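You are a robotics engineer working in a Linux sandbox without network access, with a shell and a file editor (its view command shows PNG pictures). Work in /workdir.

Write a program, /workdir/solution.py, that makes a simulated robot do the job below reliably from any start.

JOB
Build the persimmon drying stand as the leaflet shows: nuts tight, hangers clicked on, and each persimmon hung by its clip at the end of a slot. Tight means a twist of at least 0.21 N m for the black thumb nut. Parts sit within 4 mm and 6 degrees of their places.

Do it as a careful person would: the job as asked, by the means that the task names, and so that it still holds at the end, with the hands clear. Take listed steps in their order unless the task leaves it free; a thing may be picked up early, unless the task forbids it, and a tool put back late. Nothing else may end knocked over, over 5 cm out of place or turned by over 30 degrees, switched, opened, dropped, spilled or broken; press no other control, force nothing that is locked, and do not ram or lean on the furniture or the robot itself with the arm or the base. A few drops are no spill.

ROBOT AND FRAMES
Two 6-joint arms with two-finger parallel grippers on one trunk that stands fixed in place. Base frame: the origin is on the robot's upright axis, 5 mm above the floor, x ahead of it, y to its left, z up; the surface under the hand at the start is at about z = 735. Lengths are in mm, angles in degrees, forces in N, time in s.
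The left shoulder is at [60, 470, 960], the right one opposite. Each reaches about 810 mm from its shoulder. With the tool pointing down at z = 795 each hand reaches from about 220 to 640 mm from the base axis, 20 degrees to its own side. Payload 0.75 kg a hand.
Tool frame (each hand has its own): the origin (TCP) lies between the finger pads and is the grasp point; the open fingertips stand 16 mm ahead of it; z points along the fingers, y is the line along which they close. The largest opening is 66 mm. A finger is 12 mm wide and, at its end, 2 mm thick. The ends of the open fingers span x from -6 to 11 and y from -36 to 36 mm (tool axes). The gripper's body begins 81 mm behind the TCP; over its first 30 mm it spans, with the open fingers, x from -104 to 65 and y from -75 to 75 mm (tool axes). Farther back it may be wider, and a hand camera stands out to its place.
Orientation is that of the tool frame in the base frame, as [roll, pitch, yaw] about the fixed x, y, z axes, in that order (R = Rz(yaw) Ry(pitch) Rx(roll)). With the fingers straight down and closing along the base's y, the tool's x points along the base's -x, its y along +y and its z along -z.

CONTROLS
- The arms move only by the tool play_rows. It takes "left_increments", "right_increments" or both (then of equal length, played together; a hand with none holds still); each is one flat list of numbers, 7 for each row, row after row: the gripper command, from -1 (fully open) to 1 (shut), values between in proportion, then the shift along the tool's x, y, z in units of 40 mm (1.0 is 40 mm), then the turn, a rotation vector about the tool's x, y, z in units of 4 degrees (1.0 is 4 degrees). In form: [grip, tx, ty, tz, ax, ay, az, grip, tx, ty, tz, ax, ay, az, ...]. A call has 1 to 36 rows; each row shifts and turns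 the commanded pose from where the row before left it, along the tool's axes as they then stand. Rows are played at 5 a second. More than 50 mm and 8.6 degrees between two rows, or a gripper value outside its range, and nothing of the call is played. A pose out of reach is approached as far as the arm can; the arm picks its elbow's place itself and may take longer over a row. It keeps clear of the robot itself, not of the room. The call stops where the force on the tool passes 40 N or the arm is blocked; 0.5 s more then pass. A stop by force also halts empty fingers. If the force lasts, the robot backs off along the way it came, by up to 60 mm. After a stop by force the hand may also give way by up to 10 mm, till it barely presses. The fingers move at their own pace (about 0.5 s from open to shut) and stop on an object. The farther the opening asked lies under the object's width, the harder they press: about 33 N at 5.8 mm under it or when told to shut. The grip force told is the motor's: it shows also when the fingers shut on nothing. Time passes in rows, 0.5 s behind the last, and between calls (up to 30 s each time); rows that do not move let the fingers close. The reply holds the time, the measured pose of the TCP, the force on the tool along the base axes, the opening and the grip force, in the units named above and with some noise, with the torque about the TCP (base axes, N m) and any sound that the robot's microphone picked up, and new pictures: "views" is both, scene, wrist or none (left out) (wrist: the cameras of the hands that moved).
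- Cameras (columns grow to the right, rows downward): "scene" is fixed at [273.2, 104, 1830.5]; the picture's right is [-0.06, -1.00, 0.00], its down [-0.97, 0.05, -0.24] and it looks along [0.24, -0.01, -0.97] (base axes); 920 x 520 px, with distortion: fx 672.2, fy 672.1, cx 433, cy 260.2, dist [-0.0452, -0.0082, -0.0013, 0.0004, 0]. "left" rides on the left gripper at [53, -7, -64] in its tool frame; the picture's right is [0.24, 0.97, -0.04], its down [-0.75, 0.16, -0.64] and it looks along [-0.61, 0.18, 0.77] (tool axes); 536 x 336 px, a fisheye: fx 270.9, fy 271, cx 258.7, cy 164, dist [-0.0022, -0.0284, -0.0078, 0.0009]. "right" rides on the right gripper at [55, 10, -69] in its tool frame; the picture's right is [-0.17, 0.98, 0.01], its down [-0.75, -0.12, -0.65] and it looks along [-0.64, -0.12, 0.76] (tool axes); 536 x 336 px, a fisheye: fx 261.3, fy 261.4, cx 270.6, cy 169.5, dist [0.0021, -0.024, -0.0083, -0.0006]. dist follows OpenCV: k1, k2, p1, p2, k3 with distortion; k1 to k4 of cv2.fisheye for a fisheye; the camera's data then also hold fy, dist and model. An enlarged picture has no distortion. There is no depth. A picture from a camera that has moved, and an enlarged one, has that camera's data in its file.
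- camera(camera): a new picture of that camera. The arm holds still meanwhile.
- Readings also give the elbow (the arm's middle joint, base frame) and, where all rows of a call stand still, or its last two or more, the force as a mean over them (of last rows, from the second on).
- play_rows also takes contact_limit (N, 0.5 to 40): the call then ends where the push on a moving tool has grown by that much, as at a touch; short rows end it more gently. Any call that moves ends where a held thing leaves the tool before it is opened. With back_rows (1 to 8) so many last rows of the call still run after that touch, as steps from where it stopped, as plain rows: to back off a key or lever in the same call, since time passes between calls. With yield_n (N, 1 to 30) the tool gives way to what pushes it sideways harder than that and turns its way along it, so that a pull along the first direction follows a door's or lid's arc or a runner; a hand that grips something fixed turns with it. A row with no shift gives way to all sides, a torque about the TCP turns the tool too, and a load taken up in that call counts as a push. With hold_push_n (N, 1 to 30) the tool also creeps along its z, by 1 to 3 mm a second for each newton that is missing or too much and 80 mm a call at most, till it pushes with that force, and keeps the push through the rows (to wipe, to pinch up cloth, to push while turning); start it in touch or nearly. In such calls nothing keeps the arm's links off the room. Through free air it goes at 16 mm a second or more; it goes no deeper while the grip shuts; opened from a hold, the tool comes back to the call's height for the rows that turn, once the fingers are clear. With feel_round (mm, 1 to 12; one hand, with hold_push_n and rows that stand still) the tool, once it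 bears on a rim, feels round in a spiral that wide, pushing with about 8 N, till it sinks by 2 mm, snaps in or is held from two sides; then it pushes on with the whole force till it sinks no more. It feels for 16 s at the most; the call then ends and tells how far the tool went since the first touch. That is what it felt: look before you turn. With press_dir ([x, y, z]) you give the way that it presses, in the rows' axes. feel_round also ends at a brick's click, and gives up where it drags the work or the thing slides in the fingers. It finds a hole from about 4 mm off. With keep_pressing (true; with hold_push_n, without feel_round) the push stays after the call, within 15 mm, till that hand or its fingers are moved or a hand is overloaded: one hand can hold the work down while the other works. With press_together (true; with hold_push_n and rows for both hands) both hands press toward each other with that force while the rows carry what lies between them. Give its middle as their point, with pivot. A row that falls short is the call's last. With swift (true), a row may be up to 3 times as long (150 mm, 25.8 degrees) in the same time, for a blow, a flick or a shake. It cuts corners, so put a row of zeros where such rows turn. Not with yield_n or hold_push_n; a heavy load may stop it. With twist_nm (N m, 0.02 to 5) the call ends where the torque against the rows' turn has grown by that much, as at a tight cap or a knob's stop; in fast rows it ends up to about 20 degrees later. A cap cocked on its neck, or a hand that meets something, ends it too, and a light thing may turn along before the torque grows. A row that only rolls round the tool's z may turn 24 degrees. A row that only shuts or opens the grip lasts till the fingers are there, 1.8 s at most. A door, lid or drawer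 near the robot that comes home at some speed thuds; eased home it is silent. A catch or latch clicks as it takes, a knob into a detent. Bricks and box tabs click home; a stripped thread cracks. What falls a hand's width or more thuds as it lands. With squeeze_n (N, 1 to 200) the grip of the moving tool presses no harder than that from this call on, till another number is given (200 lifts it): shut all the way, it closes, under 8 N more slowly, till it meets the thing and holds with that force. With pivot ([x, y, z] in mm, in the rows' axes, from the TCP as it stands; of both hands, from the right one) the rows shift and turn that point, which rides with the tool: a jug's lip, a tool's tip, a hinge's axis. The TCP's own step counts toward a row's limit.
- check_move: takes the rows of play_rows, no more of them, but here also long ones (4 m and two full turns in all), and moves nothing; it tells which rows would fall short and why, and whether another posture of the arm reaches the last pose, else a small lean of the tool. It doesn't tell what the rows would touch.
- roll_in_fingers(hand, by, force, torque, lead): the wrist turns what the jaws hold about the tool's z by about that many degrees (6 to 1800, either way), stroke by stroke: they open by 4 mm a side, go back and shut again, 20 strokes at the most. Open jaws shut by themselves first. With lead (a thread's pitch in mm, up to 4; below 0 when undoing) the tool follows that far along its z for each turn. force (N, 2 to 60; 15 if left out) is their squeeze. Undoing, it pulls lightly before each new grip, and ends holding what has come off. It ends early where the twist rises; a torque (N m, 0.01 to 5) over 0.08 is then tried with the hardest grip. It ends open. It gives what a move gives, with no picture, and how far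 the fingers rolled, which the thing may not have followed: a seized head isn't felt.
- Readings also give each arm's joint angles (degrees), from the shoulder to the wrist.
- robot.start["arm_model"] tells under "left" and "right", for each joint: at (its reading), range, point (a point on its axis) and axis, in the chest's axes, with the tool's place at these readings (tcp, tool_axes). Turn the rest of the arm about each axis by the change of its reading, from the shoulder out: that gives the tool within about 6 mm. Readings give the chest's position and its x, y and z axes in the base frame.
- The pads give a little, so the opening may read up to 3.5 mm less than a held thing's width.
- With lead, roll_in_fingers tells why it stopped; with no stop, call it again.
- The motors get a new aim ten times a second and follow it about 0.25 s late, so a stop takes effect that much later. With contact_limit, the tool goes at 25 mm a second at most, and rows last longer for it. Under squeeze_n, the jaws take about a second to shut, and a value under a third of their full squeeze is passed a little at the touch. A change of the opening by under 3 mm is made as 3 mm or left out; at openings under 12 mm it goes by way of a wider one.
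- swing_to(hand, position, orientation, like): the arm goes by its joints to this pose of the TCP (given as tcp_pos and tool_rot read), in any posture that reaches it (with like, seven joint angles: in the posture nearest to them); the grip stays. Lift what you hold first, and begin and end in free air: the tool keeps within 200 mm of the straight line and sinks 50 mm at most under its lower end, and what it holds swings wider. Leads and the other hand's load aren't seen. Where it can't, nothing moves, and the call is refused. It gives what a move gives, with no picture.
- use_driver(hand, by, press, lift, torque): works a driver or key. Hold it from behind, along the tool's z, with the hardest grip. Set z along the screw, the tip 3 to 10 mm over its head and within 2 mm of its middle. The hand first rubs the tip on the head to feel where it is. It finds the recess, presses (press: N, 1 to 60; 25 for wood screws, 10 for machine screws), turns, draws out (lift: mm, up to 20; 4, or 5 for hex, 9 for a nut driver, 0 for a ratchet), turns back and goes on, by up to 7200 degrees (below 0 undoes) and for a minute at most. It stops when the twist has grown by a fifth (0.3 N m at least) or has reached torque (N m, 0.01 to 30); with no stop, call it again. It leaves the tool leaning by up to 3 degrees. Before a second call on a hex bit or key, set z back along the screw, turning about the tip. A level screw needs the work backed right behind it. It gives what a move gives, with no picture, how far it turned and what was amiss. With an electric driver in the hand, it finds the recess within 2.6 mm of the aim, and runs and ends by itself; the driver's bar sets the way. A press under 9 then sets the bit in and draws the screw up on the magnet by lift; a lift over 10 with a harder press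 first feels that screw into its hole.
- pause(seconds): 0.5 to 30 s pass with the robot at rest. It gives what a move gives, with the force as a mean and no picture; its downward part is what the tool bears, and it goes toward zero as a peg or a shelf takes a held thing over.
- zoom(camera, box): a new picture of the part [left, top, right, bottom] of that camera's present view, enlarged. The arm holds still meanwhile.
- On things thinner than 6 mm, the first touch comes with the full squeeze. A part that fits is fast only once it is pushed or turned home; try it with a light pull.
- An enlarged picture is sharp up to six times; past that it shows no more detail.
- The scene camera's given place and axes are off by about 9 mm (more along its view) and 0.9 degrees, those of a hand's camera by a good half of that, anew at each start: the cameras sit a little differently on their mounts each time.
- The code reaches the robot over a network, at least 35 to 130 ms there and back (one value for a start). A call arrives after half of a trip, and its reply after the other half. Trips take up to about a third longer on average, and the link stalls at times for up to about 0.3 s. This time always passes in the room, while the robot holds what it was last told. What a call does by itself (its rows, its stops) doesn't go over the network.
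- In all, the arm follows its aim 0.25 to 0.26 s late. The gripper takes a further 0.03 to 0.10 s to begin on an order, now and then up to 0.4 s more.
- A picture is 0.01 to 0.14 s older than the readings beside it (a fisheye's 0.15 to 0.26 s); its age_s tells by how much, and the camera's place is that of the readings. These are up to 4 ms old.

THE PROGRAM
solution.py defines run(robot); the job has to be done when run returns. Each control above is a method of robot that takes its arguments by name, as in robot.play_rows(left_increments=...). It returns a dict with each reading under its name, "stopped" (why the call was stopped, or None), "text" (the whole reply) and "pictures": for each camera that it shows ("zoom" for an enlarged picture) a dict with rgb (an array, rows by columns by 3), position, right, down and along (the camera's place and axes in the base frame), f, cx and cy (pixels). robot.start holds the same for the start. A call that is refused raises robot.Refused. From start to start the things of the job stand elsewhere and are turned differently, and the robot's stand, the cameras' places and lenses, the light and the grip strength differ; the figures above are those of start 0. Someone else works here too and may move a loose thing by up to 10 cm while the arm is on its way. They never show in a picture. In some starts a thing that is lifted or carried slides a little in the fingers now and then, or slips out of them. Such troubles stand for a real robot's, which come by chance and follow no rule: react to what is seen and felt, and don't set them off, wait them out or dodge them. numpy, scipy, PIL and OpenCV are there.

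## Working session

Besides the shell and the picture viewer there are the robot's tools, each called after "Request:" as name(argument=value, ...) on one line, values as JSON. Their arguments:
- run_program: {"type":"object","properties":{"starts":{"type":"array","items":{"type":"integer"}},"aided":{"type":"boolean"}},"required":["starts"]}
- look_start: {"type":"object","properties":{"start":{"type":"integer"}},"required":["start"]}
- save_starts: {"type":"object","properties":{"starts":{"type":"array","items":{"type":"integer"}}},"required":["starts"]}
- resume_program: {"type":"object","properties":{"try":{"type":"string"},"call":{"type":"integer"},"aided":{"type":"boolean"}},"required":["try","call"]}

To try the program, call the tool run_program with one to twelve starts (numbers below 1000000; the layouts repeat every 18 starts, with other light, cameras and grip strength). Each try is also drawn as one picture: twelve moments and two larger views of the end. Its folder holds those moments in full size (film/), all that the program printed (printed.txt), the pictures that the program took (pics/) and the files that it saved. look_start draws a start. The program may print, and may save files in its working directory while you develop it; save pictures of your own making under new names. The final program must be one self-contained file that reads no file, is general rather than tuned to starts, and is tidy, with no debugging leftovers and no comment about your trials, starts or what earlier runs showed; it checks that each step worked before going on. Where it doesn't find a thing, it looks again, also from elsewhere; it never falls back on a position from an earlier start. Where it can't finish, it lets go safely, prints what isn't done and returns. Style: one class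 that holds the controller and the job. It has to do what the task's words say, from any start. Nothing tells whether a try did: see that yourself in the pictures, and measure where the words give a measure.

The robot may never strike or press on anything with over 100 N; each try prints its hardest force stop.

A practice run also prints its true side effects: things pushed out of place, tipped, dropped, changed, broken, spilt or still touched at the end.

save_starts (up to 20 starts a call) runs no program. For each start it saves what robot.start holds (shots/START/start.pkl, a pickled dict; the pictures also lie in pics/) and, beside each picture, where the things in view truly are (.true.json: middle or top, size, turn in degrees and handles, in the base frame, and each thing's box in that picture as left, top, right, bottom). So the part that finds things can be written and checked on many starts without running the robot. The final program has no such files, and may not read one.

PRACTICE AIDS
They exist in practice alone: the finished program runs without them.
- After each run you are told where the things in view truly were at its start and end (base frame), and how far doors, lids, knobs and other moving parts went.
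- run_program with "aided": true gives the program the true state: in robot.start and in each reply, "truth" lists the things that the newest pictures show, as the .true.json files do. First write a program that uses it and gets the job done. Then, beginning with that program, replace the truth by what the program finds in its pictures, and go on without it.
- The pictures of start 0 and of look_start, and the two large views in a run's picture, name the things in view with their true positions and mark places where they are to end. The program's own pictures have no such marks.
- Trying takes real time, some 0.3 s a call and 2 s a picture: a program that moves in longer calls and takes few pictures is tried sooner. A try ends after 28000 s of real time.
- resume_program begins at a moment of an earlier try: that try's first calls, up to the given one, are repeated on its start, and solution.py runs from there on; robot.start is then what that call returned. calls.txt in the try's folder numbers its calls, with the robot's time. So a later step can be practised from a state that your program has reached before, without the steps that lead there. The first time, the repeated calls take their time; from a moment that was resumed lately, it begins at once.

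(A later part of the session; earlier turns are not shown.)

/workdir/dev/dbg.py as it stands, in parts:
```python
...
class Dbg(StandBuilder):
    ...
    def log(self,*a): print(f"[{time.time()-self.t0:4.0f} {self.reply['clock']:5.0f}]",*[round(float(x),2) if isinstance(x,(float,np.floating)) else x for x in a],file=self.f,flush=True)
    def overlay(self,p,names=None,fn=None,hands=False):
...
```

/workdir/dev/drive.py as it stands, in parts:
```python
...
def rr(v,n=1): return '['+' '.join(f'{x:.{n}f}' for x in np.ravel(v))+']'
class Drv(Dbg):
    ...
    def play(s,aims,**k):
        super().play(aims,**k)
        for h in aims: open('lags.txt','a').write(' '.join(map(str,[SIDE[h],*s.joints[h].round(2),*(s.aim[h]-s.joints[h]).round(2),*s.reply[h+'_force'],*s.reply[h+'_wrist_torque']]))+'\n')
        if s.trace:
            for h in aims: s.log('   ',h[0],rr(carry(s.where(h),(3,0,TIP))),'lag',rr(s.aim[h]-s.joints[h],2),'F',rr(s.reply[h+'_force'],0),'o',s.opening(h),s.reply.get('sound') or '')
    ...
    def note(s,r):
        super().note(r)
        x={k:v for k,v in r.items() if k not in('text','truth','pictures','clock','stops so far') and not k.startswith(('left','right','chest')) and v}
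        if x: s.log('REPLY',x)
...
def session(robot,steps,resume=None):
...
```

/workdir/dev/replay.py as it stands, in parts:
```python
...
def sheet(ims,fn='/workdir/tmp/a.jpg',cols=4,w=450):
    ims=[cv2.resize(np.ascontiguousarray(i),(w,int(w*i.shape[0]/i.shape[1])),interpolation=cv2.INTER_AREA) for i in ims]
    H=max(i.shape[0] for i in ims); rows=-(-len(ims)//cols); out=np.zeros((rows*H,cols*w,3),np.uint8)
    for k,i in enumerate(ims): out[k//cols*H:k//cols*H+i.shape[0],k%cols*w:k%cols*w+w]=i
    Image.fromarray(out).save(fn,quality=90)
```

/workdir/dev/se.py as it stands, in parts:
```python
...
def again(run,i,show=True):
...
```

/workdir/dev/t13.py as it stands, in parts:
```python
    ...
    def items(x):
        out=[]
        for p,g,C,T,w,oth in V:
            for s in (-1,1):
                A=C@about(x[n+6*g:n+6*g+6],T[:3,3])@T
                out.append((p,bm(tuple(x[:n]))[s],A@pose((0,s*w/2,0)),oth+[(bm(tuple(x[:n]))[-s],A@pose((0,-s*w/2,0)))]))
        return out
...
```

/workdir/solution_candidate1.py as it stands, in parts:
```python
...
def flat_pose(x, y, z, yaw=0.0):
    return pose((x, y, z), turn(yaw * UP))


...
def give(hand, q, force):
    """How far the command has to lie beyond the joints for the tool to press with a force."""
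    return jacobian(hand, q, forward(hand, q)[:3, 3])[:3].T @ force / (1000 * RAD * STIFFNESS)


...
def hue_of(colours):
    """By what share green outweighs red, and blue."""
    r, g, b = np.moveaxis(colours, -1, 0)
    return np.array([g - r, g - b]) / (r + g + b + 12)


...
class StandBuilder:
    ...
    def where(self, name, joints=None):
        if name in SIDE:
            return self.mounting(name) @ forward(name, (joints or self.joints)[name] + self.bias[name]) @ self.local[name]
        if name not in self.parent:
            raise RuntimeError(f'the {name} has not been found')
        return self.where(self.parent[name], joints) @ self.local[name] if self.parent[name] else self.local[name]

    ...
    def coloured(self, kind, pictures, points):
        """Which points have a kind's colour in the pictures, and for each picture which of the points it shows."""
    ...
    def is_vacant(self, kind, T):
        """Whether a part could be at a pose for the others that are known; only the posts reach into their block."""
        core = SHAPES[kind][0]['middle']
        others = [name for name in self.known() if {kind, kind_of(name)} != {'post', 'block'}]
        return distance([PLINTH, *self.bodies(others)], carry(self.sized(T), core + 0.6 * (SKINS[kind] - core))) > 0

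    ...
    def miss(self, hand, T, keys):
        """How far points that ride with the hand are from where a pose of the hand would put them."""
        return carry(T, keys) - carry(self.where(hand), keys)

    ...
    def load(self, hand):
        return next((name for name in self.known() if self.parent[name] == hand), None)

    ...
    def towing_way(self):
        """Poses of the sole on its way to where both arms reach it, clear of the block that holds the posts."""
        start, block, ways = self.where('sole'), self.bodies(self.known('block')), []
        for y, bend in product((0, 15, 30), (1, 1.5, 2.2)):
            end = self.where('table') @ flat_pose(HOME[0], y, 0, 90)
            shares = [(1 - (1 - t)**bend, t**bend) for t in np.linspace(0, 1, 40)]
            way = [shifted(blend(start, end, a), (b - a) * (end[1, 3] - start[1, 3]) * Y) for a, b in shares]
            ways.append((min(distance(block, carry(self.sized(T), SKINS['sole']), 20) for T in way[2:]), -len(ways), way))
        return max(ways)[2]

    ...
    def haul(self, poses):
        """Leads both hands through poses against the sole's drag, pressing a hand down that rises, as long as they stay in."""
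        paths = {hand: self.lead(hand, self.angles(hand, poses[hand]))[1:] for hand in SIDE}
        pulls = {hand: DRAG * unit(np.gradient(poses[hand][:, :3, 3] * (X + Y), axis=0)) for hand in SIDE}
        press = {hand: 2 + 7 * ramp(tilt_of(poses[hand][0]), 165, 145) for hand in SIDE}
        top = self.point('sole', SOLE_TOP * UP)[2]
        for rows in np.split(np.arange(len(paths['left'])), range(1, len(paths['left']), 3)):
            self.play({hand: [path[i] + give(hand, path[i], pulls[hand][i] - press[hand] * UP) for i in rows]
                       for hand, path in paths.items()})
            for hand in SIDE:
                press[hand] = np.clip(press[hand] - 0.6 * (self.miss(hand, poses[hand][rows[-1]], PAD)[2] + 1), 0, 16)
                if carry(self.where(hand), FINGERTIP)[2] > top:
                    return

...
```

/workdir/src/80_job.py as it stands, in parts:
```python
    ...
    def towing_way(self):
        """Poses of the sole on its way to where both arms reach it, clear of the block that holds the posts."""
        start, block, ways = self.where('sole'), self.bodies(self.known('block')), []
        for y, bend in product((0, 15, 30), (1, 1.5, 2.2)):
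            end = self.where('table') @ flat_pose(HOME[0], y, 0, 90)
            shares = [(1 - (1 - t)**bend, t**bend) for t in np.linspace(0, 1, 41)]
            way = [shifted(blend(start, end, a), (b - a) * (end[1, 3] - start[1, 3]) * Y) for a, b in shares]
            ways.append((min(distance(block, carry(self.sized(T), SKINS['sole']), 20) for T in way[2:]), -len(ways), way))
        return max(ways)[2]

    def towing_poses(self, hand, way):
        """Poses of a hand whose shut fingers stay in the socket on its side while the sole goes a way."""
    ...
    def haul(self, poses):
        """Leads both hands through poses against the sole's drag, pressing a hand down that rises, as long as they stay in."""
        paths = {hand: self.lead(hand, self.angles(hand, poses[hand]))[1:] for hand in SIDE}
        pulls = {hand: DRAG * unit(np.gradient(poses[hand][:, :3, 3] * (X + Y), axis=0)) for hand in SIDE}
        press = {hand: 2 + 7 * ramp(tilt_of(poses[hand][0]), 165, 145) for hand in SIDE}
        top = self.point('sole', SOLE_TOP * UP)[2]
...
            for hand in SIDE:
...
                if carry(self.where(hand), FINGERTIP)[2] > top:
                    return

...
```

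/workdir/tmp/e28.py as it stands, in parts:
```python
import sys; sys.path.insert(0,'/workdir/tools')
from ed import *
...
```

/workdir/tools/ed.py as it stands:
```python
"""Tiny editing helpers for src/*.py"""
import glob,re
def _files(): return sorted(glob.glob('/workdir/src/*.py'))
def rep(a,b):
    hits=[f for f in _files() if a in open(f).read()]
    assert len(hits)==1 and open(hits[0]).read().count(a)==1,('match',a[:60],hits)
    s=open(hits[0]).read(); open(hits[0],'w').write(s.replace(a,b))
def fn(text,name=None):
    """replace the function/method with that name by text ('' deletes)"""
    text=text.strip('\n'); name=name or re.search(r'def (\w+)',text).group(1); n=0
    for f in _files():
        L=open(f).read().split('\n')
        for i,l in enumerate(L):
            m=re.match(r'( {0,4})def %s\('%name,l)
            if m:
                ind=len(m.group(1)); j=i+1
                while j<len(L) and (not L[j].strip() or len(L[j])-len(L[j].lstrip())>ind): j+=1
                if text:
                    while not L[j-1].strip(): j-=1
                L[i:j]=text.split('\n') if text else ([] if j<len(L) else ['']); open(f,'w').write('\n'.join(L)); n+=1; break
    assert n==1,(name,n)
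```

Request:
resume_program(try="057_start266", call=185, aided=true)

```text
start 266: the program ran to its end; ended at 448 s after 36 calls; force stops 0; side effects: ps sole is still touched; picture: runs/058_start266/film.png
truly, at the start (base frame, mm): drying stand sole middle [529.0, 162.0, 757.0], turned -80.0 degrees; notched beam middle [401.0, 111.0, 755.0], turned -76.0 degrees; stand post middle [546.0, -66.0, 830.0], turned 101.0 degrees; stand post middle [611.0, -53.0, 830.0], turned 101.0 degrees; peeled persimmon middle [336.0, 349.0, 783.0], turned -76.0 degrees; peeled persimmon middle [421.0, 371.0, 783.0], turned -81.0 degrees; peeled persimmon middle [559.0, 394.0, 783.0], turned -83.0 degrees; peeled persimmon middle [250.0, 386.0, 783.0], turned -77.0 degrees; peeled persimmon middle [391.0, 460.0, 783.0], turned -85.0 degrees; peeled persimmon middle [637.0, 482.0, 783.0], turned -84.0 degrees; black thumb nut middle [455.0, -111.0, 752.0], turned -28.0 degrees; black thumb nut middle [352.0, -115.0, 752.0], turned -59.0 degrees; green fruit hanger middle [452.0, -284.0, 760.0], turned -26.0 degrees; green fruit hanger middle [572.0, -228.0, 760.0], turned 20.0 degrees; green fruit hanger middle [643.0, -247.0, 760.0], turned 29.0 degrees; post block middle [579.0, -59.0, 757.0], turned -79.0 degrees
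truly, at the end (base frame, mm): drying stand sole middle [350.0, 24.0, 757.0], turned -91.0 degrees; notched beam middle [336.0, 55.0, 782.0], turned -52.0 degrees; stand post middle [546.0, -66.0, 830.0], turned 101.0 degrees; stand post middle [611.0, -53.0, 830.0], turned 101.0 degrees; peeled persimmon middle [509.0, 506.0, 783.0], turned 0.0 degrees; peeled persimmon middle [421.0, 371.0, 783.0], turned -81.0 degrees; peeled persimmon middle [559.0, 394.0, 783.0], turned -83.0 degrees; peeled persimmon middle [250.0, 386.0, 783.0], turned -77.0 degrees; peeled persimmon middle [391.0, 460.0, 783.0], turned -85.0 degrees; peeled persimmon middle [637.0, 482.0, 783.0], turned -84.0 degrees; black thumb nut middle [533.0, -386.0, 752.0], turned -128.0 degrees; black thumb nut middle [345.0, -241.0, 752.0], turned -2.0 degrees; green fruit hanger middle [452.0, -284.0, 760.0], turned -26.0 degrees; green fruit hanger middle [572.0, -228.0, 760.0], turned 20.0 degrees; green fruit hanger middle [643.0, -247.0, 760.0], turned 29.0 degrees; post block middle [579.0, -59.0, 757.0], turned -79.0 degrees
```

```bash
cd /workdir && cut -c1-120 runs/058_start266/log.txt | grep -v "     r " | head -40
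```

```text
[   0   414] REPLY {'arm_model': {'left': {'at': [36.99, -8.35, 0.0, 95.11, -0.05, 93.93, 36.99], 'range': [[-175.0, 175
[  11   414] k 30 ['[-4.4 -0.2 -3.3]', '[2.3 2.2 -2.6]']
[  22   426]     l [357.1 223.8 759.9] lag [-1.31 0.84 -0.32 -0.90 -0.46 -0.17] F [-5 13 19] o 0.0 
[  24   427]     l [356.2 219.8 759.5] lag [-1.08 0.77 -0.54 -0.79 -0.26 -0.27] F [-4 12 20] o 0.0 
[  25   428]     l [355.8 215.5 759.4] lag [-0.87 0.53 -0.43 -0.64 -0.46 -0.21] F [-5 10 13] o 0.0 
[  27   429]     l [355.7 214.3 758.9] lag [-0.93 0.50 -0.49 -0.75 -0.36 0.04] F [-3 9 15] o 0.0 
[  28   430]     l [355.0 212.1 758.3] lag [-0.85 0.49 -0.62 -0.74 -0.11 0.15] F [-2 9 11] o 0.0 
[  29   431]     l [354.6 210.4 757.9] lag [-1.02 0.40 -0.57 -0.40 -0.17 -0.58] F [-5 10 9] o 0.0 
[  32   431]     l [354.0 208.6 757.4] lag [-1.01 0.38 -0.66 -0.39 -0.05 -0.54] F [-5 11 13] o 0.0 
[  33   432]     l [353.3 206.2 757.1] lag [-0.86 0.34 -0.66 -0.52 -0.01 -0.37] F [-3 9 11] o 0.0 
[  34   433]     l [352.2 203.9 756.9] lag [-0.72 0.36 -0.76 -0.62 0.06 -0.02] F [-4 10 13] o 0.0 
[  36   434]     l [351.7 202.2 756.8] lag [-0.69 0.35 -0.77 -0.73 -0.02 0.13] F [-5 11 9] o 0.0 
[  38   435]     l [351.5 200.2 756.5] lag [-0.81 0.25 -0.67 -0.48 -0.12 -0.11] F [-5 9 8] o 0.0 
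[  39   436]     l [351.2 198.0 756.8] lag [-0.72 0.27 -0.64 -0.60 -0.16 0.00] F [-4 8 6] o 0.0 
[  41   436]     l [350.5 196.2 756.3] lag [-0.66 0.28 -0.79 -0.72 -0.03 0.18] F [-4 9 9] o 0.0 
[  42   437]     l [350.0 194.3 756.6] lag [-0.80 0.43 -1.00 -0.36 0.15 -0.25] F [-4 10 8] o 0.0 
[  43   438]     l [349.6 191.7 756.3] lag [-0.65 0.35 -0.93 -0.59 0.14 0.19] F [-5 8 8] o 0.0 
[  45   439]     l [349.4 190.6 756.3] lag [-0.76 0.36 -0.95 -0.57 -0.04 0.21] F [-6 10 8] o 0.0 
[  46   440]     l [349.3 188.3 756.1] lag [-0.68 0.30 -0.89 -0.73 -0.05 0.12] F [-4 9 8] o 0.0 
[  47   440]     l [349.1 186.6 756.1] lag [-0.74 0.42 -1.12 -0.72 0.16 0.21] F [-6 10 10] o 0.0 
[  50   442]     l [348.5 183.7 756.1] lag [-0.69 0.40 -1.08 -0.59 0.15 0.21] F [-6 11 10] o 0.0 
[  51   442]     l [348.5 182.1 756.2] lag [-0.79 0.34 -0.98 -0.49 -0.09 -0.22] F [-5 10 11] o 0.0 
[  52   443]     l [347.9 179.1 756.5] lag [-0.67 0.47 -1.14 -0.49 0.14 -0.06] F [-6 11 11] o 0.0 
[  54   444]     l [347.9 177.2 756.3] lag [-0.72 0.48 -1.20 -0.49 0.20 -0.07] F [-5 10 10] o 0.0 
[  55   445]     l [348.4 174.0 756.2] lag [-0.64 0.27 -0.82 -0.61 -0.08 0.02] F [-5 9 9] o 0.0 
[  56   446]     l [348.2 172.7 756.0] lag [-0.69 0.41 -1.14 -0.73 0.19 0.18] F [-5 10 10] o 0.0 
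[  59   447]     l [347.9 169.4 756.1] lag [-0.63 0.31 -0.92 -0.59 -0.02 0.19] F [-5 11 9] o 0.0 
[  60   448]     l [347.7 167.9 756.0] lag [-0.69 0.40 -1.13 -0.62 0.09 -0.02] F [-4 9 6] o 0.0 
[  61   448]     l [347.8 164.9 756.0] lag [-0.66 0.38 -1.08 -0.61 0.17 0.14] F [-7 12 12] o 0.0 
[  62   448] CPU 12 MB 95
[  62   448] CK end 222
```

```bash
cd /workdir && cat > tmp/e29.py <<'E'
import sys; sys.path.insert(0,'/workdir/tools')
from ed import *
rep('''        for rows in np.split(np.arange(len(paths['left'])), range(1, len(paths['left']), 3)):
            self.play({hand: [path[i] + give(hand, path[i], pulls[hand][i] - press[hand] * UP) for i in rows]
                       for hand, path in paths.items()})
            for hand in SIDE:
                press[hand] = np.clip(press[hand] - 0.6 * (self.miss(hand, poses[hand][rows[-1]], PAD)[2] + 1), 0, 16)
''','''        for i in range(0, len(paths['left']), 2):
            aims = {hand: path[i] + give(hand, path[i], pulls[hand][i] - press[hand] * UP) for hand, path in paths.items()}
            self.play({hand: np.linspace(self.aim[hand], aims[hand], 6)[1:] for hand in SIDE})
            for hand in SIDE:
                press[hand] = np.clip(press[hand] - 0.45 * (self.miss(hand, poses[hand][i], PAD)[2] + 1.5), 0, 14)
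''')
rep("for t in np.linspace(0, 1, 40)]","for t in np.linspace(0, 1, 41)]")
E
python3 tmp/e29.py && sed -i 's/len(path)==40/len(path)==41/' dev/drive.py && awk '$2>320 && $2<326' runs/057_start267/calls.txt | tr '\n' ';'; cat > dev/wrap_tow.py <<'E'
import sys; sys.path.insert(0,'/workdir/dev')
from drive import *
def run(robot):
    R,tag=('057_start266','trouble186') if robot.start['clock']>380 else ('057_start267','trouble163')
    def steps(B):
        L=np.loadtxt(f'/workdir/runs/{R}/lags.txt')
        B.note(B.robot.start)
        for h,s in SIDE.items():
            M=L[L[:,0]==s]; i=np.abs(M[:,1:7]-B.joints[h]).sum(1).argmin(); B.aim[h]=M[i,1:7]+M[i,7:13]
        B.trace=True
        way=B.towing_way(); poses={h:B.towing_poses(h,way) for h in SIDE}
        B.log([rr(B.miss(h,poses[h][0],PAD)) for h in SIDE])
        B.haul(poses)
    session(robot,steps,(R,tag))
E
cp dev/wrap_tow.py solution.py
```

```text
152 320.4 s play_rows;153 322.7 s play_rows;154 323.6 s play_rows;155 324.9 s play_rows;
```

Request:
resume_program(try="057_start266", call=174, aided=true)

```text
start 266: the program ran to its end; ended at 446 s after 21 calls; force stops 0; side effects: ps sole is still touched; picture: runs/059_start266/film.png
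truly, at the start (base frame, mm): drying stand sole middle [529.0, 162.0, 757.0], turned -80.0 degrees; notched beam middle [401.0, 111.0, 755.0], turned -76.0 degrees; stand post middle [546.0, -66.0, 830.0], turned 101.0 degrees; stand post middle [611.0, -53.0, 830.0], turned 101.0 degrees; peeled persimmon middle [336.0, 349.0, 783.0], turned -76.0 degrees; peeled persimmon middle [421.0, 371.0, 783.0], turned -81.0 degrees; peeled persimmon middle [559.0, 394.0, 783.0], turned -83.0 degrees; peeled persimmon middle [250.0, 386.0, 783.0], turned -77.0 degrees; peeled persimmon middle [391.0, 460.0, 783.0], turned -85.0 degrees; peeled persimmon middle [637.0, 482.0, 783.0], turned -84.0 degrees; black thumb nut middle [455.0, -111.0, 752.0], turned -28.0 degrees; black thumb nut middle [352.0, -115.0, 752.0], turned -59.0 degrees; green fruit hanger middle [452.0, -284.0, 760.0], turned -26.0 degrees; green fruit hanger middle [572.0, -228.0, 760.0], turned 20.0 degrees; green fruit hanger middle [643.0, -247.0, 760.0], turned 29.0 degrees; post block middle [579.0, -59.0, 757.0], turned -79.0 degrees
truly, at the end (base frame, mm): drying stand sole middle [356.0, 29.0, 757.0], turned -90.0 degrees; notched beam middle [333.0, 58.0, 782.0], turned -48.0 degrees; stand post middle [546.0, -66.0, 830.0], turned 101.0 degrees; stand post middle [611.0, -53.0, 830.0], turned 101.0 degrees; peeled persimmon middle [509.0, 506.0, 783.0], turned 0.0 degrees; peeled persimmon middle [421.0, 371.0, 783.0], turned -81.0 degrees; peeled persimmon middle [559.0, 394.0, 783.0], turned -83.0 degrees; peeled persimmon middle [250.0, 386.0, 783.0], turned -77.0 degrees; peeled persimmon middle [391.0, 460.0, 783.0], turned -85.0 degrees; peeled persimmon middle [637.0, 482.0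, 783.0], turned -84.0 degrees; black thumb nut middle [533.0, -386.0, 752.0], turned -128.0 degrees; black thumb nut middle [345.0, -241.0, 752.0], turned -2.0 degrees; green fruit hanger middle [452.0, -284.0, 760.0], turned -26.0 degrees; green fruit hanger middle [572.0, -228.0, 760.0], turned 20.0 degrees; green fruit hanger middle [643.0, -247.0, 760.0], turned 29.0 degrees; post block middle [579.0, -59.0, 757.0], turned -79.0 degrees
```

```bash
cd /workdir && sed 's/lag \[[^]]*\]//; s/ o 0.0//; s/^\[ *[0-9]* *//' runs/059_start266/log.txt | cut -c1-130 | paste - - | tr -s ' ' | head -30
```

```text
400] REPLY {'arm_model': {'left': {'at': [36.99, -8.35, 0.0, 95.11, -0.05, 93.93, 36.99], 'range': [[-175.0, 175.0], [-104.0, 70.0	400] ['[-0.6 -0.1 -1.1]', '[-0.2 0.1 -2.2]']
400] TOW left 5.67 top 768.37	400] TOW right 34.02 top 768.37
413] l [472.9 298.1 756.4] F [2 1 8] 	413] r [532.9 25.5 762.0] F [8 -1 18] 
415] l [456.3 298.8 757.0] F [13 -3 2] 	415] r [508.3 25.5 763.2] F [15 10 4] 
417] l [443.9 297.8 756.8] F [12 -3 0] 	417] r [489.3 25.2 763.0] F [14 10 6] 
418] l [431.0 296.5 756.5] F [12 -2 -0] 	418] r [472.0 22.9 761.7] F [14 10 6] 
420] l [421.2 295.2 757.0] F [12 -3 1] 	420] r [456.0 20.3 760.8] F [13 9 7] 
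421] l [411.0 293.1 756.7] F [12 -2 1] 	421] r [440.6 16.3 759.8] F [13 10 6] 
423] l [401.3 290.0 756.8] F [11 -1 -0] 	423] r [427.1 12.1 758.7] F [12 9 6] 
425] l [394.5 286.3 757.1] F [10 -0 1] 	425] r [415.5 7.0 757.5] F [11 8 7] 
426] l [385.5 281.7 758.1] F [10 -1 0] 	426] r [403.2 2.0 756.4] F [9 8 6] 
428] l [381.3 275.8 759.5] F [9 -1 1] 	428] r [392.5 -3.2 755.9] F [11 10 5] 
430] l [375.4 268.2 761.0] F [9 -1 5] 	430] r [383.0 -9.8 754.8] F [9 10 3] 
431] l [370.0 261.2 761.7] F [8 -2 4] 	431] r [374.2 -16.3 754.5] F [10 15 1] 
433] l [365.3 252.9 763.1] F [4 1 7] 	433] r [367.4 -24.2 754.6] F [10 16 0] 
434] l [361.7 246.7 761.2] F [-2 8 14] 	434] r [361.7 -32.3 755.2] F [6 12 -1] 
436] l [358.8 238.8 759.3] F [-3 9 15] 	436] r [357.8 -42.6 755.7] F [8 15 -2] 
438] l [355.2 228.8 758.0] F [-4 9 14] 	438] r [353.7 -54.6 756.2] F [8 13 -2] 
439] l [352.5 219.8 757.6] F [-3 11 10] 	439] r [352.3 -64.1 757.0] F [6 13 -0] 
441] l [351.4 207.9 758.2] F [-3 10 10] 	441] r [352.4 -76.0 757.1] F [7 15 -1] 
442] l [350.1 195.2 758.6] F [-5 10 11] 	442] r [352.0 -88.5 757.5] F [6 14 -1] 
444] l [349.8 183.0 758.8] F [-6 12 10] 	444] r [352.1 -101.3 758.3] F [4 10 1] 
446] l [350.6 168.0 759.4] F [-6 12 14] 	446] r [352.0 -115.8 758.4] F [6 13 -1] 
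446] CPU 12 MB 92	446] CK end 207
```

```bash
cd /workdir && W=200 tools/win 057_start262 740 900 | cut -c1-200 | head -50
```

```text
h=0.08 |750 CK twist_-1 474
|750 GRASP nut 1 left lean 0 w 28.79 [478 62 736]
|755 SWING right [-0.5 0.2 0.0 -0.0 -0.3 -1.0] 28
nut 1@120l:0.68 0 |763 look nut 1 d[0.5 0.4 -0.4]0.4 e[-3.2 -2.5 0.8 -0.8 0.4]
|766 SWING left [-0.2 0.7 -1.4 0.1 1.1 0.1] 4
|768 settle 3 [0.5 1.5 -5.5] [0.0 0.8 0.3] 0.2
|772 SWING left [-0.1 0.4 -1.4 0.1 0.7 0.2] 4
nut 1@121l:0.75 0 |772 look nut 1 d[-2.4 -0.0 1.8]2.4 e[-3.3 -3.5 2.0 12.6 -0.5]
nut 1@122l:0.78 0 post 1@122l:0.82 0 beam@122l:0.85 0 |784 look nut 1 d[-0.3 0.1 0.5]0.9 e[-3.6 -1.5 1.1 12.2 0.2] post 1 d[0.0 -0.0 -0.1]0.1 e[-2.9 -2.6 0.9 -0.6 0.2] beam d[0.1 -0.1 0.1]0.1 e[-4.1 -
nut 1@123l,124r:0.84 0 post 1@123l,124r:0.79 0 beam@123l,124r:0.88 |786 look nut 1 d[-0.3 -0.0 0.2]0.7 e[-3.1 -1.4 1.1 11.7 -0.2] post 1 d[0.1 0.0 -0.1]0.0 e[-2.7 -2.1 0.9 -0.5 0.2] beam d[-0.3 -0.0 0
|791 creep 5 [0.2 -0.2 0.9] 0.33
|791 TROUBLE start_nut the nut 1 is askew in the fingers
|800 LOAD nut 1 True [-0.2 -0.2 2.5] tilt 0.29 [-3.0 -0.9 0.9 9.6 0.3]
nut 1@135l:0.77 0 |818 look nut 1 d[-0.1 0.1 -0.0]0.7 e[-1.1 -3.8 0.1 8.9 -0.7]
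|823 settle 3 [0.8 0.7 -6.4] [0.6 -0.2 0.6] 0.1
0 0 |827 look
|827 TROUBLE start_nut the nut 1 has not stayed where it was put
|840 FIND nut 1
|853 FOUND nut 1 [525.6 479.8 734.8] 0.0 [-1.4 -4.2 -0.1 0.5 0.0]
|853 GRASP nut 1 left lean 0 w 28.79 [526 480 735]
0 0 0 0 |863 look
|863 TROUBLE start_nut the nut 1 is not where it was
|877 FIND nut 1
|891 FOUND nut 1 [525.5 479.7 734.9] 0.0 [-1.5 -4.3 -0.0 0.8 0.0]
|891 GRASP nut 1 left lean 0 w 28.79 [526 480 735]
```

```bash
cd /workdir && W=200 tools/win 057_start262 1610 2045 | cut -c1-200 | head -40; ls runs/057_start262/se_*
```

```text
p 5@278l:0.91 |1621 look p 5 d[-0.2 -0.0 0.1]0.2 e[-2.6 -4.2 1.0 0.0 0.2]
|1625 settle 1 [0.2 -0.1 -3.8] [-0.3 -0.2 -0.7] 0.17
p 5@279l:0.83 0 |1630 look p 5 d[-0.9 0.0 1.6]0.2 e[-2.7 -3.6 -0.4 0.0 0.2]
|1640 TROUBLE hang_p the arm was stopped: stopped in row 30 (left hand): the held thing left the tool; the commanded pose is now the measured one
|1645 FIND p 5
|1791 FOUND p 5 [415.3 140.4 801.2] 115.0 [-17.6 64.8 -77.1 0.0 115.0]
|1791 GRASP p 5 left lean 130 w 54.54 [415 140 801]
0 0 0 0 |1826 look
|1826 TROUBLE hang_p the p 5 is not where it was
|1836 FIND p 5
|1849 SWING right [0.0 -0.0 -1.0 -0.4 -0.7 -0.1] 41
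|1970 FOUND p 5 [299.6 76.2 780.3] 68.0 [27.0 -3.8 21.7 0.0 68.0]
|1970 GRASP p 5 left lean 55 w 15.15 [300 76 780]
0 0 0 0 |2016 look
|2016 TROUBLE hang_p the p 5 is not where it was
|2026 FIND p 5
|2039 FOUND p 5 [233.5 81.2 735.2] 0.01 [-3.5 -1.8 0.8 0.0 0.0]
|2039 GRASP p 5 left lean 15 w 15.15 [233 81 735]
runs/057_start262/se_145.pkl
runs/057_start262/se_155.pkl
runs/057_start262/se_287.pkl
runs/057_start262/se_289.pkl
runs/057_start262/se_291.pkl
runs/057_start262/se_293.pkl
runs/057_start262/se_295.pkl
runs/057_start262/se_306.pkl
runs/057_start262/se_308.pkl
runs/057_start262/se_310.pkl
runs/057_start262/se_312.pkl
runs/057_start262/se_314.pkl
runs/057_start262/se_326.pkl
```

```bash
cd /workdir/dev && cat se.py; ls ../runs/057_start262/lk_1[345]*; python3 lk.py 057_start262:136 057_start262:147 057_start262:120 2>&1 | tail -5
```

```text
"""se.py run id : replay a logged search"""
from t32 import *
def again(run,i,show=True):
    tag=sorted(glob.glob(f'/workdir/runs/{run}/ck_*.pkl'))[0].split('ck_')[-1][:-4]
    C=loadck(run,tag); mem,names,P,a=pickle.load(open(f'/workdir/runs/{run}/se_{int(i):03d}.pkl','rb')); C.recall(mem); hued(C,P); C.quiet=1
    print(names,a[0].ravel(),len(a[1]),[p['camera'][0] for p in P]); fit=C.fit
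    def f2(n,p,*x,**k):
        b=C.where(n[0]); q=fit(n,p,least=.2); e=C.where(n[0])
        if show: print(f'  {rr(b[:3,3],0)} y{yaw_of(b):.0f} t{tilt_of(b):.0f} -> {q:.2f} {rr(e[:3,3],0)} y{yaw_of(e):.0f} t{tilt_of(e):.0f}',C.is_vacant(kind_of(n[0]),e))
        return q if q>=.5 else 0
    C.fit=f2; t=time.time(); r=C.search(names,P,*a,fallen=True); print(r,time.time()-t,*((C.where(names[0])[:3,3],tilt_of(C.where(names[0]))) if r else ())); return C,P
if __name__=='__main__':
    C,P=again(*sys.argv[1:3]); sheet([C.overlay(p) for p in P[:4]],w=390)
../runs/057_start262/lk_135.pkl
../runs/057_start262/lk_136.pkl
../runs/057_start262/lk_146.pkl
../runs/057_start262/lk_156.pkl
../runs/057_start262/lk_157.pkl
../runs/057_start262/lk_158.pkl
../runs/057_start262/lk_159.pkl
                                                                       ~~~~~^^^^^^^^^^^^^^^
  File "/workdir/dev/lk.py", line 6, in refit
    C=loadck(run,tag); mem,n,P=pickle.load(open(f'/workdir/runs/{run}/lk_{int(i):03d}.pkl','rb')); C.recall(mem); hued(C,P); C.quiet=1; name=[x for x in n if x.startswith(name or '')][0]
                                           ~~~~^^^^^^^^^^^^^^^^^^^^^^^^^^^^^^^^^^^^^^^^^^^^^^^^^
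FileNotFoundError: [Errno 2] No such file or directory: '/workdir/runs/057_start262/lk_147.pkl'
```

View /workdir/tmp/a.jpg

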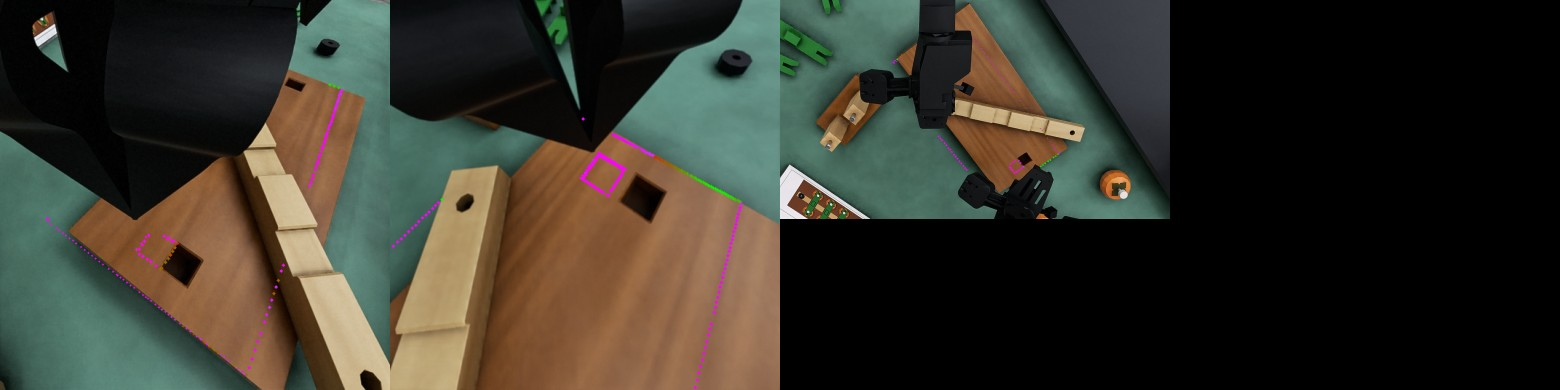

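```bash
cd /workdir/dev && python3 lk.py 057_start262:136 057_start262:146 057_start262:156 057_start262:120 2>&1 | tail -5; sed -n 1,100p ../src/30_vision.py
```

```text
057_start262 136 nut 1 0.34 0.3 [0.1 0.  0.1]
057_start262 146 nut 1 0.44 0.0 [ 0.1  0.1 -0. ]
057_start262 156 nut 1 0.64 0.2 [ 0.2  0.2 -0. ]
057_start262 120 nut 1 0.68 0.7 [ 0.5  0.  -0.4]
# ------------------------------------------------------------------------------------------------- pictures

def camera_pose(picture):
    u, _, vt = np.linalg.svd(np.column_stack([picture['right'], picture['down'], picture['along']]))
    return pose(picture['position'], u @ vt)


def project(lens, points):
    """Pixels of points that are given in the camera's frame."""
    x, y, z = np.moveaxis(np.asarray(points, float), -1, 0)
    if lens.get('model') == 'fisheye':
        r = np.maximum(np.hypot(x, y), 1e-9)
        t = np.minimum(np.arctan2(r, z), 1.45)
        k = t * np.polyval([*lens['dist'][::-1], 1], t * t) / r
    else:
        k = 1 / np.maximum(z, 1.0)
        if lens.get('model') == 'radial':
            r2 = np.minimum((x * x + y * y) * k * k, 1.5)
            k = k * (1 + lens['dist'][0] * r2 + lens['dist'][1] * r2 * r2)
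    return np.stack([lens['cx'] + lens['f'] * k * x, lens['cy'] + lens.get('fy', lens['f']) * k * y], -1)


def in_view(lens, points, border=3):
    pixels, size = project(lens, points), np.array(lens['rgb'].shape[1::-1])
    return (points[..., 2] > 15) & (pixels > border).all(-1) & (pixels < size - 1 - border).all(-1)


def colours_at(picture, pixels, blur):
    """The picture's colours at an array of rows of pixels, blurred over about that many pixels."""
    level = 2**int(np.clip(np.round(np.log2(blur)), 0, 3))
    blurred, stride = picture.setdefault('blurred', {}), max(level // 2, 1)
    if level not in blurred:
        blurred[level] = cv2.GaussianBlur(picture['rgb'], (0, 0), 0.7 * level)[::stride, ::stride].copy()
    where = (pixels / stride).astype(np.float32)
    return cv2.remap(blurred[level], where, None, cv2.INTER_LINEAR, borderMode=cv2.BORDER_REPLICATE).astype(np.float32)


def hue_of(colours):
    """By what share green outweighs red, and blue."""
    r, g, b = np.moveaxis(colours, -1, 0)
    return np.array([g - r, g - b]) / (r + g + b + 12)


def likeness(picture, colours, material):
    """How much colours look like a material, and not like the table."""
    over_red, over_blue = hue_of(colours)
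    top = np.maximum(np.maximum(colours[..., 0], colours[..., 1]), colours[..., 2])
    light = top / picture['light']
    if material in (PALE, BROWN, ORANGE):
        return ramp(over_blue - over_red + 0.05 * (material == PALE), 0.04, 0.11) * ramp(over_red, 0.055, 0.015)
    if material == GREEN:
        return ramp(over_red, 0.06, 0.14) * ramp(over_blue - max(picture['table'][1], 0.02), 0.03, 0.11)
    if material == BLACK:
        grey = np.clip(0.8 * np.abs(picture['table']).max(), 0.01, 0.05)
        glossy = ramp(np.maximum(np.abs(over_red), np.abs(over_blue)), grey, 0.6 * grey) * ramp(light, 1.1, 0.9)
        return np.maximum(ramp(light, 0.62, 0.38) * ramp(np.abs(over_red), 0.3, 0.15), 0.8 * glossy)
    if material in (HOLE, FINGER):
        return ramp(light, 1.1, 0.5)
    if material == WHITE:
        return ramp(colours.min(-1) / (top + 1), 0.55, 0.75) * ramp(light, 0.2, 0.6)
    return np.ones_like(top)


def fitness(picture, before, after, sides):
    """How well the colours on the two sides of edges (a row for each edge) go with the materials expected there."""
    out = np.ones(before.shape[:-1])
    for pair in np.unique(sides, axis=0):
        rows = (sides == pair).all(1)
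        for (colours, own), (beyond, opposite) in permutations(zip((before[rows], after[rows]), pair)):
            if own == GREEN:  # its sheen may be no greener than the table
                over_red, over_blue = hue_of(colours)
                sheen = ramp(over_red, 0.02, 0.06) * ramp(over_blue, -0.01, 0.03)
                out[rows] *= 0.1 + 0.9 * np.maximum(likeness(picture, colours, own), 0.7 * sheen)
            elif own != AIR:
                out[rows] *= 0.1 + 0.9 * likeness(picture, colours, own)
            elif opposite == GREEN:  # shadows on a greenish table are green too, but less so
                as_green = ramp(hue_of(beyond)[1] - hue_of(colours)[1], 0.12, 0.04)
                out[rows] *= 1 - 0.55 * as_green * likeness(picture, colours, opposite)
            elif opposite not in (STEEL, WHITE):
                out[rows] *= 1 - 0.55 * likeness(picture, colours, opposite)
    return out


def contrast(before, after):
    step = ((after - before)**2).sum(-1) / ((before + after).sum(-1) * 2 / 3 + 16)
    return step / (step + 0.36)


def outline(picture, solids, T, scenery=None, spacing=3.0, most=300):
    """Marks on a body's visible edges: the point, its pixel, the way across the edge and the materials on both sides."""
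    eye, ends = np.linalg.inv(T)[:3, 3], []
    for s in solids:
        pairs = s['corners'][s['edges']]
        front = np.einsum('efk,ek->ef', s['normals'], eye - pairs[:, 0]) > 0
        sharp = (s['normals'][:, 0] * s['normals'][:, 1]).sum(1) < 0.6
        ends.append(pairs[(front[:, 0] != front[:, 1]) | (front.all(1) & sharp)])
    ends = np.concatenate(ends)
    seen = project(picture, carry(T, ends))
    count = np.clip(np.linalg.norm(seen[:, 1] - seen[:, 0], axis=1) / spacing, 1, 150).astype(int)
    edge = np.repeat(np.arange(len(ends)), count)
```

View /workdir/tmp/a.jpg

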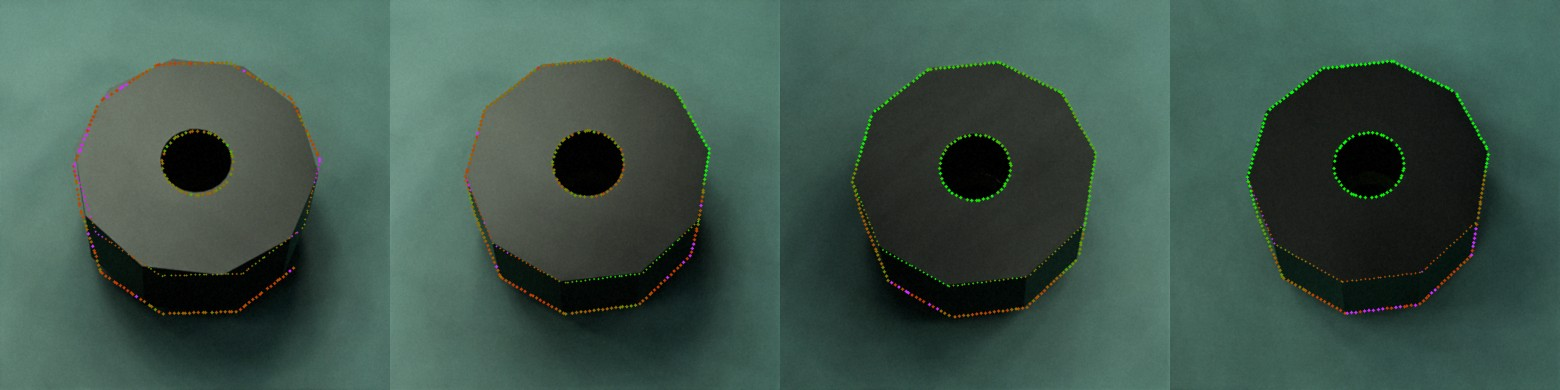

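```bash
cd /workdir/dev && python3 - <<'E'
from se import *
for i in (287,289,291,293,295,306,308,310,312,314,326):
    mem,names,P,a=pickle.load(open(f'/workdir/runs/057_start262/se_{i:03d}.pkl','rb')); print(i,a[0].ravel().round(),[p['camera'][0] for p in P])
mem,n,P=pickle.load(open(f'/workdir/runs/057_start262/lk_136.pkl','rb')); p=P[0]; h,w,_=p['rgb'].shape
print(p['table'],p['light'],hue_of(p['rgb'][int(h*.45):int(h*.5),int(w*.3):int(w*.35)].reshape(-1,3).mean(0)))
ims=[]
for i in (295,314):
    C,P=again('057_start262',i); ims+=[C.overlay(p,['persimmon 5']) for p in P[:2]]
sheet(ims,w=390)
E
```

```text
287 [195. -34. 372. 216.] ['l', 'r', 's', 's', 's', 's', 's']
289 [ 195. -105.  435.  145.] ['l', 'r', 's', 's', 's', 's', 's', 's']
291 [195. 115. 435. 365.] ['l', 'r', 's', 's', 's', 's']
293 [ 375. -105.  625.  145.] ['l', 'r', 's', 's', 's', 's', 's']
295 [375. 115. 625. 365.] ['l', 's', 's', 's', 's', 's']
306 [315.  16. 565. 266.] ['l', 'r', 's', 's', 's', 's', 's']
308 [380.  95. 630. 345.] ['l', 'r', 's', 's', 's', 's', 's']
310 [195.  95. 440. 345.] ['l', 'r', 's', 's', 's', 's']
312 [ 380. -125.  630.  125.] ['l', 'r', 's', 's', 's', 's', 's']
314 [ 195. -125.  440.  125.] ['l', 'r', 's', 's', 's', 's', 's', 's']
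326 [195. -31. 409. 219.] ['l', 'r', 's', 's', 's', 's', 's']
[0.12 0.02] 130.0 [0.02 0.04]
['persimmon 5'] [375.24 115.38 625.24 365.38] 0 ['l', 's', 's', 's', 's', 's']
  [374 137 929] y18 t115 -> 0.45 [376 136 929] y16 t115 False
  [374 137 929] y18 t115 -> 0.42 [376 140 921] y15 t106 False
  [368 137 908] y18 t68 -> 0.36 [366 139 908] y20 t68 False
  [368 137 908] y18 t68 -> 0.28 [363 138 905] y21 t59 False
  [394 138 929] y-0 t115 -> 0.39 [392 138 929] y2 t115 False
  [394 138 929] y-0 t115 -> 0.39 [393 141 925] y-0 t110 False
  [397 122 929] y-72 t115 -> 0.29 [396 127 929] y-68 t115 False
  [397 122 929] y-72 t115 -> 0.35 [395 124 925] y-72 t120 False
  [373 144 916] y18 t90 -> 0.43 [378 145 916] y11 t90 False
  [373 144 916] y18 t90 -> 0.45 [378 144 915] y12 t95 False
  [407 137 908] y-18 t68 -> 0.31 [410 139 908] y-19 t68 False
  [407 137 908] y-18 t68 -> 0.25 [409 140 908] y-18 t67 False
  [398 115 908] y-90 t68 -> 0.32 [398 117 908] y-93 t68 False
  [398 115 908] y-90 t68 -> 0.33 [399 116 900] y-91 t67 False
  [391 146 916] y-0 t90 -> 0.30 [394 147 917] y-2 t90 False
  [391 146 916] y-0 t90 -> 0.25 [393 147 919] y-2 t92 False
  [353 115 929] y90 t115 -> 0.29 [350 119 929] y85 t115 False
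  [353 115 929] y90 t115 -> 0.28 [351 119 923] y88 t100 False
  [399 134 916] y-108 t90 -> 0.22 [396 133 916] y-104 t90 False
  [399 134 916] y-108 t90 -> 0.26 [400 133 915] y-104 t93 False
  [417 147 801] y-90 t115 -> 0.51 [415 141 801] y-90 t115 False
  [417 147 801] y-90 t115 -> 0.53 [416 140 799] y-92 t113 False
  [387 112 895] y-108 t30 -> 0.26 [383 113 895] y-107 t30 False
  [387 112 895] y-108 t30 -> 0.23 [390 116 893] y-105 t41 False
  [416 160 780] y-72 t68 -> 0.31 [414 161 780] y-72 t68 False
  [416 160 780] y-72 t68 -> 0.22 [416 161 779] y-70 t72 False
  [420 134 789] y-108 t90 -> 0.23 [417 130 789] y-105 t90 False
  [420 134 789] y-108 t90 -> 0.38 [418 136 786] y-100 t88 False
  [375 115 889] y-0 t0 -> 0.28 [375 117 889] y-1 t0 False
  [375 115 889] y-0 t0 -> 0.31 [371 119 888] y-3 t2 False
  [388 145 908] y-0 t68 -> 0.30 [394 143 908] y-5 t68 False
  [388 145 908] y-0 t68 -> 0.34 [372 142 898] y14 t74 False
  [417 140 780] y-90 t68 -> 0.26 [416 136 780] y-89 t68 False
  [417 140 780] y-90 t68 -> 0.21 [415 134 772] y-90 t61 False
  [399 113 916] y-108 t90 -> 0.30 [398 108 916] y-119 t90 False
  [399 113 916] y-108 t90 -> 0.22 [401 113 912] y-114 t87 False
  [371 103 895] y162 t30 -> 0.23 [373 105 895] y162 t30 False
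  [371 103 895] y162 t30 -> 0.00 [371 103 895] y162 t30 False
  [420 159 789] y-72 t90 -> 0.28 [417 165 789] y-77 t90 False
  [420 159 789] y-72 t90 -> 0.35 [417 161 788] y-80 t86 False
  [393 145 735] y-90 t0 -> 0.00 [393 145 735] y-90 t0 False
  [393 145 735] y-90 t0 -> 0.00 [393 145 735] y-90 t0 False
  [393 145 761] y-90 t0 -> 0.00 [393 145 761] y-90 t0 False
  [393 145 761] y-90 t0 -> 0.00 [393 145 761] y-90 t0 False
  [393 141 735] y-90 t0 -> 0.00 [393 141 735] y-90 t0 False
  [393 141 735] y-90 t0 -> 0.00 [393 141 735] y-90 t0 False
  [393 141 761] y-90 t0 -> 0.00 [393 141 761] y-90 t0 False
  [393 141 761] y-90 t0 -> 0.00 [393 141 761] y-90 t0 False
  [393 137 735] y-90 t0 -> 0.00 [393 137 735] y-90 t0 False
  [393 137 735] y-90 t0 -> 0.00 [393 137 735] y-90 t0 False
  [393 137 761] y-90 t0 -> 0.21 [393 126 761] y-89 t0 False
  [393 137 761] y-90 t0 -> 0.00 [393 137 761] y-90 t0 False
  [415 141 801] y-90 t115 -> 0.49 [415 140 801] y-91 t115 False
  [416 140 799] y-92 t113 -> 0.42 [418 138 795] y-90 t106 False
False 11.768530130386353Traceback (most recent call last):
  File "<stdin>", line 8, in <module>
  File "/workdir/dev/dbg.py", line 26, in overlay
    m=outline(p,SHAPES[kind_of(n)],view@self.sized(self.where(n,p['joints'])),self.scenery(p),most=500,spacing=5)
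                                                   ~~~~~~~~~~^^^^^^^^^^^^^^^
  File "core.py", line 668, in where
    raise RuntimeError(f'the {name} has not been found')
RuntimeError: the persimmon 5 has not been found
```

View /workdir/tmp/a.jpg

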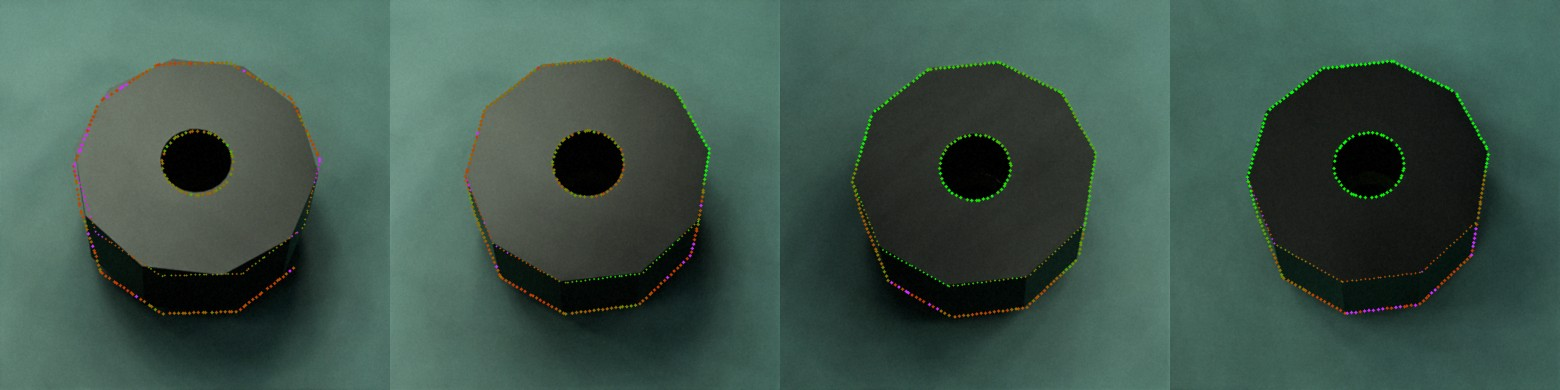

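```bash
cd /workdir/dev && python3 - <<'E' 2>&1 | awk 'NR<=14 || /True|CAND/' | head -50
from se import *
ims=[]
for i in (287,):
    C,P=again('057_start262',i); ims+=[C.overlay(p) for p in P[:4]]
    C.parent.pop('persimmon 5',None)
    pts=np.array([[233.5,81.2,760.]]); print('CAND',C.coloured('persimmon',P,pts))
    T=flat_pose(233.5,81.2,0); print('CAND vacant',C.is_vacant('persimmon',C.where('table')@T))
    C.put('persimmon 5','table',T,4*ON_TABLE); print('CAND',C.fit(['persimmon 5'],P))
sheet(ims,w=390)
E
```

```text
['persimmon 5'] [195.   -33.81 371.67 216.19] 6 ['l', 'r', 's', 's', 's', 's', 's']
  [226 71 922] y-59 t0 -> 0.00 [226 71 922] y-59 t0 False
  [226 71 922] y-59 t0 -> 0.00 [226 71 922] y-59 t0 False
  [226 71 910] y-59 t0 -> 0.00 [226 71 910] y-59 t0 False
  [226 71 910] y-59 t0 -> 0.00 [226 71 910] y-59 t0 False
  [226 71 898] y-59 t0 -> 0.00 [226 71 898] y-59 t0 False
  [226 71 898] y-59 t0 -> 0.00 [226 71 898] y-59 t0 False
  [226 71 886] y-59 t0 -> 0.00 [226 71 886] y-59 t0 False
  [226 71 886] y-59 t0 -> 0.00 [226 71 886] y-59 t0 False
  [226 71 874] y-59 t0 -> 0.00 [226 71 874] y-59 t0 False
  [226 71 874] y-59 t0 -> 0.00 [226 71 874] y-59 t0 False
  [294 73 825] y1 t0 -> 0.00 [294 73 825] y1 t0 False
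  [294 73 825] y1 t0 -> 0.00 [294 73 825] y1 t0 False
  [334 -52 929] y-144 t115 -> 0.31 [333 -53 929] y-146 t115 False
CAND (array([False]), array([[ True],
       [ True],
       [ True],
       [ True],
       [ True],
CAND vacant True
CAND 0.8043255064444231
```

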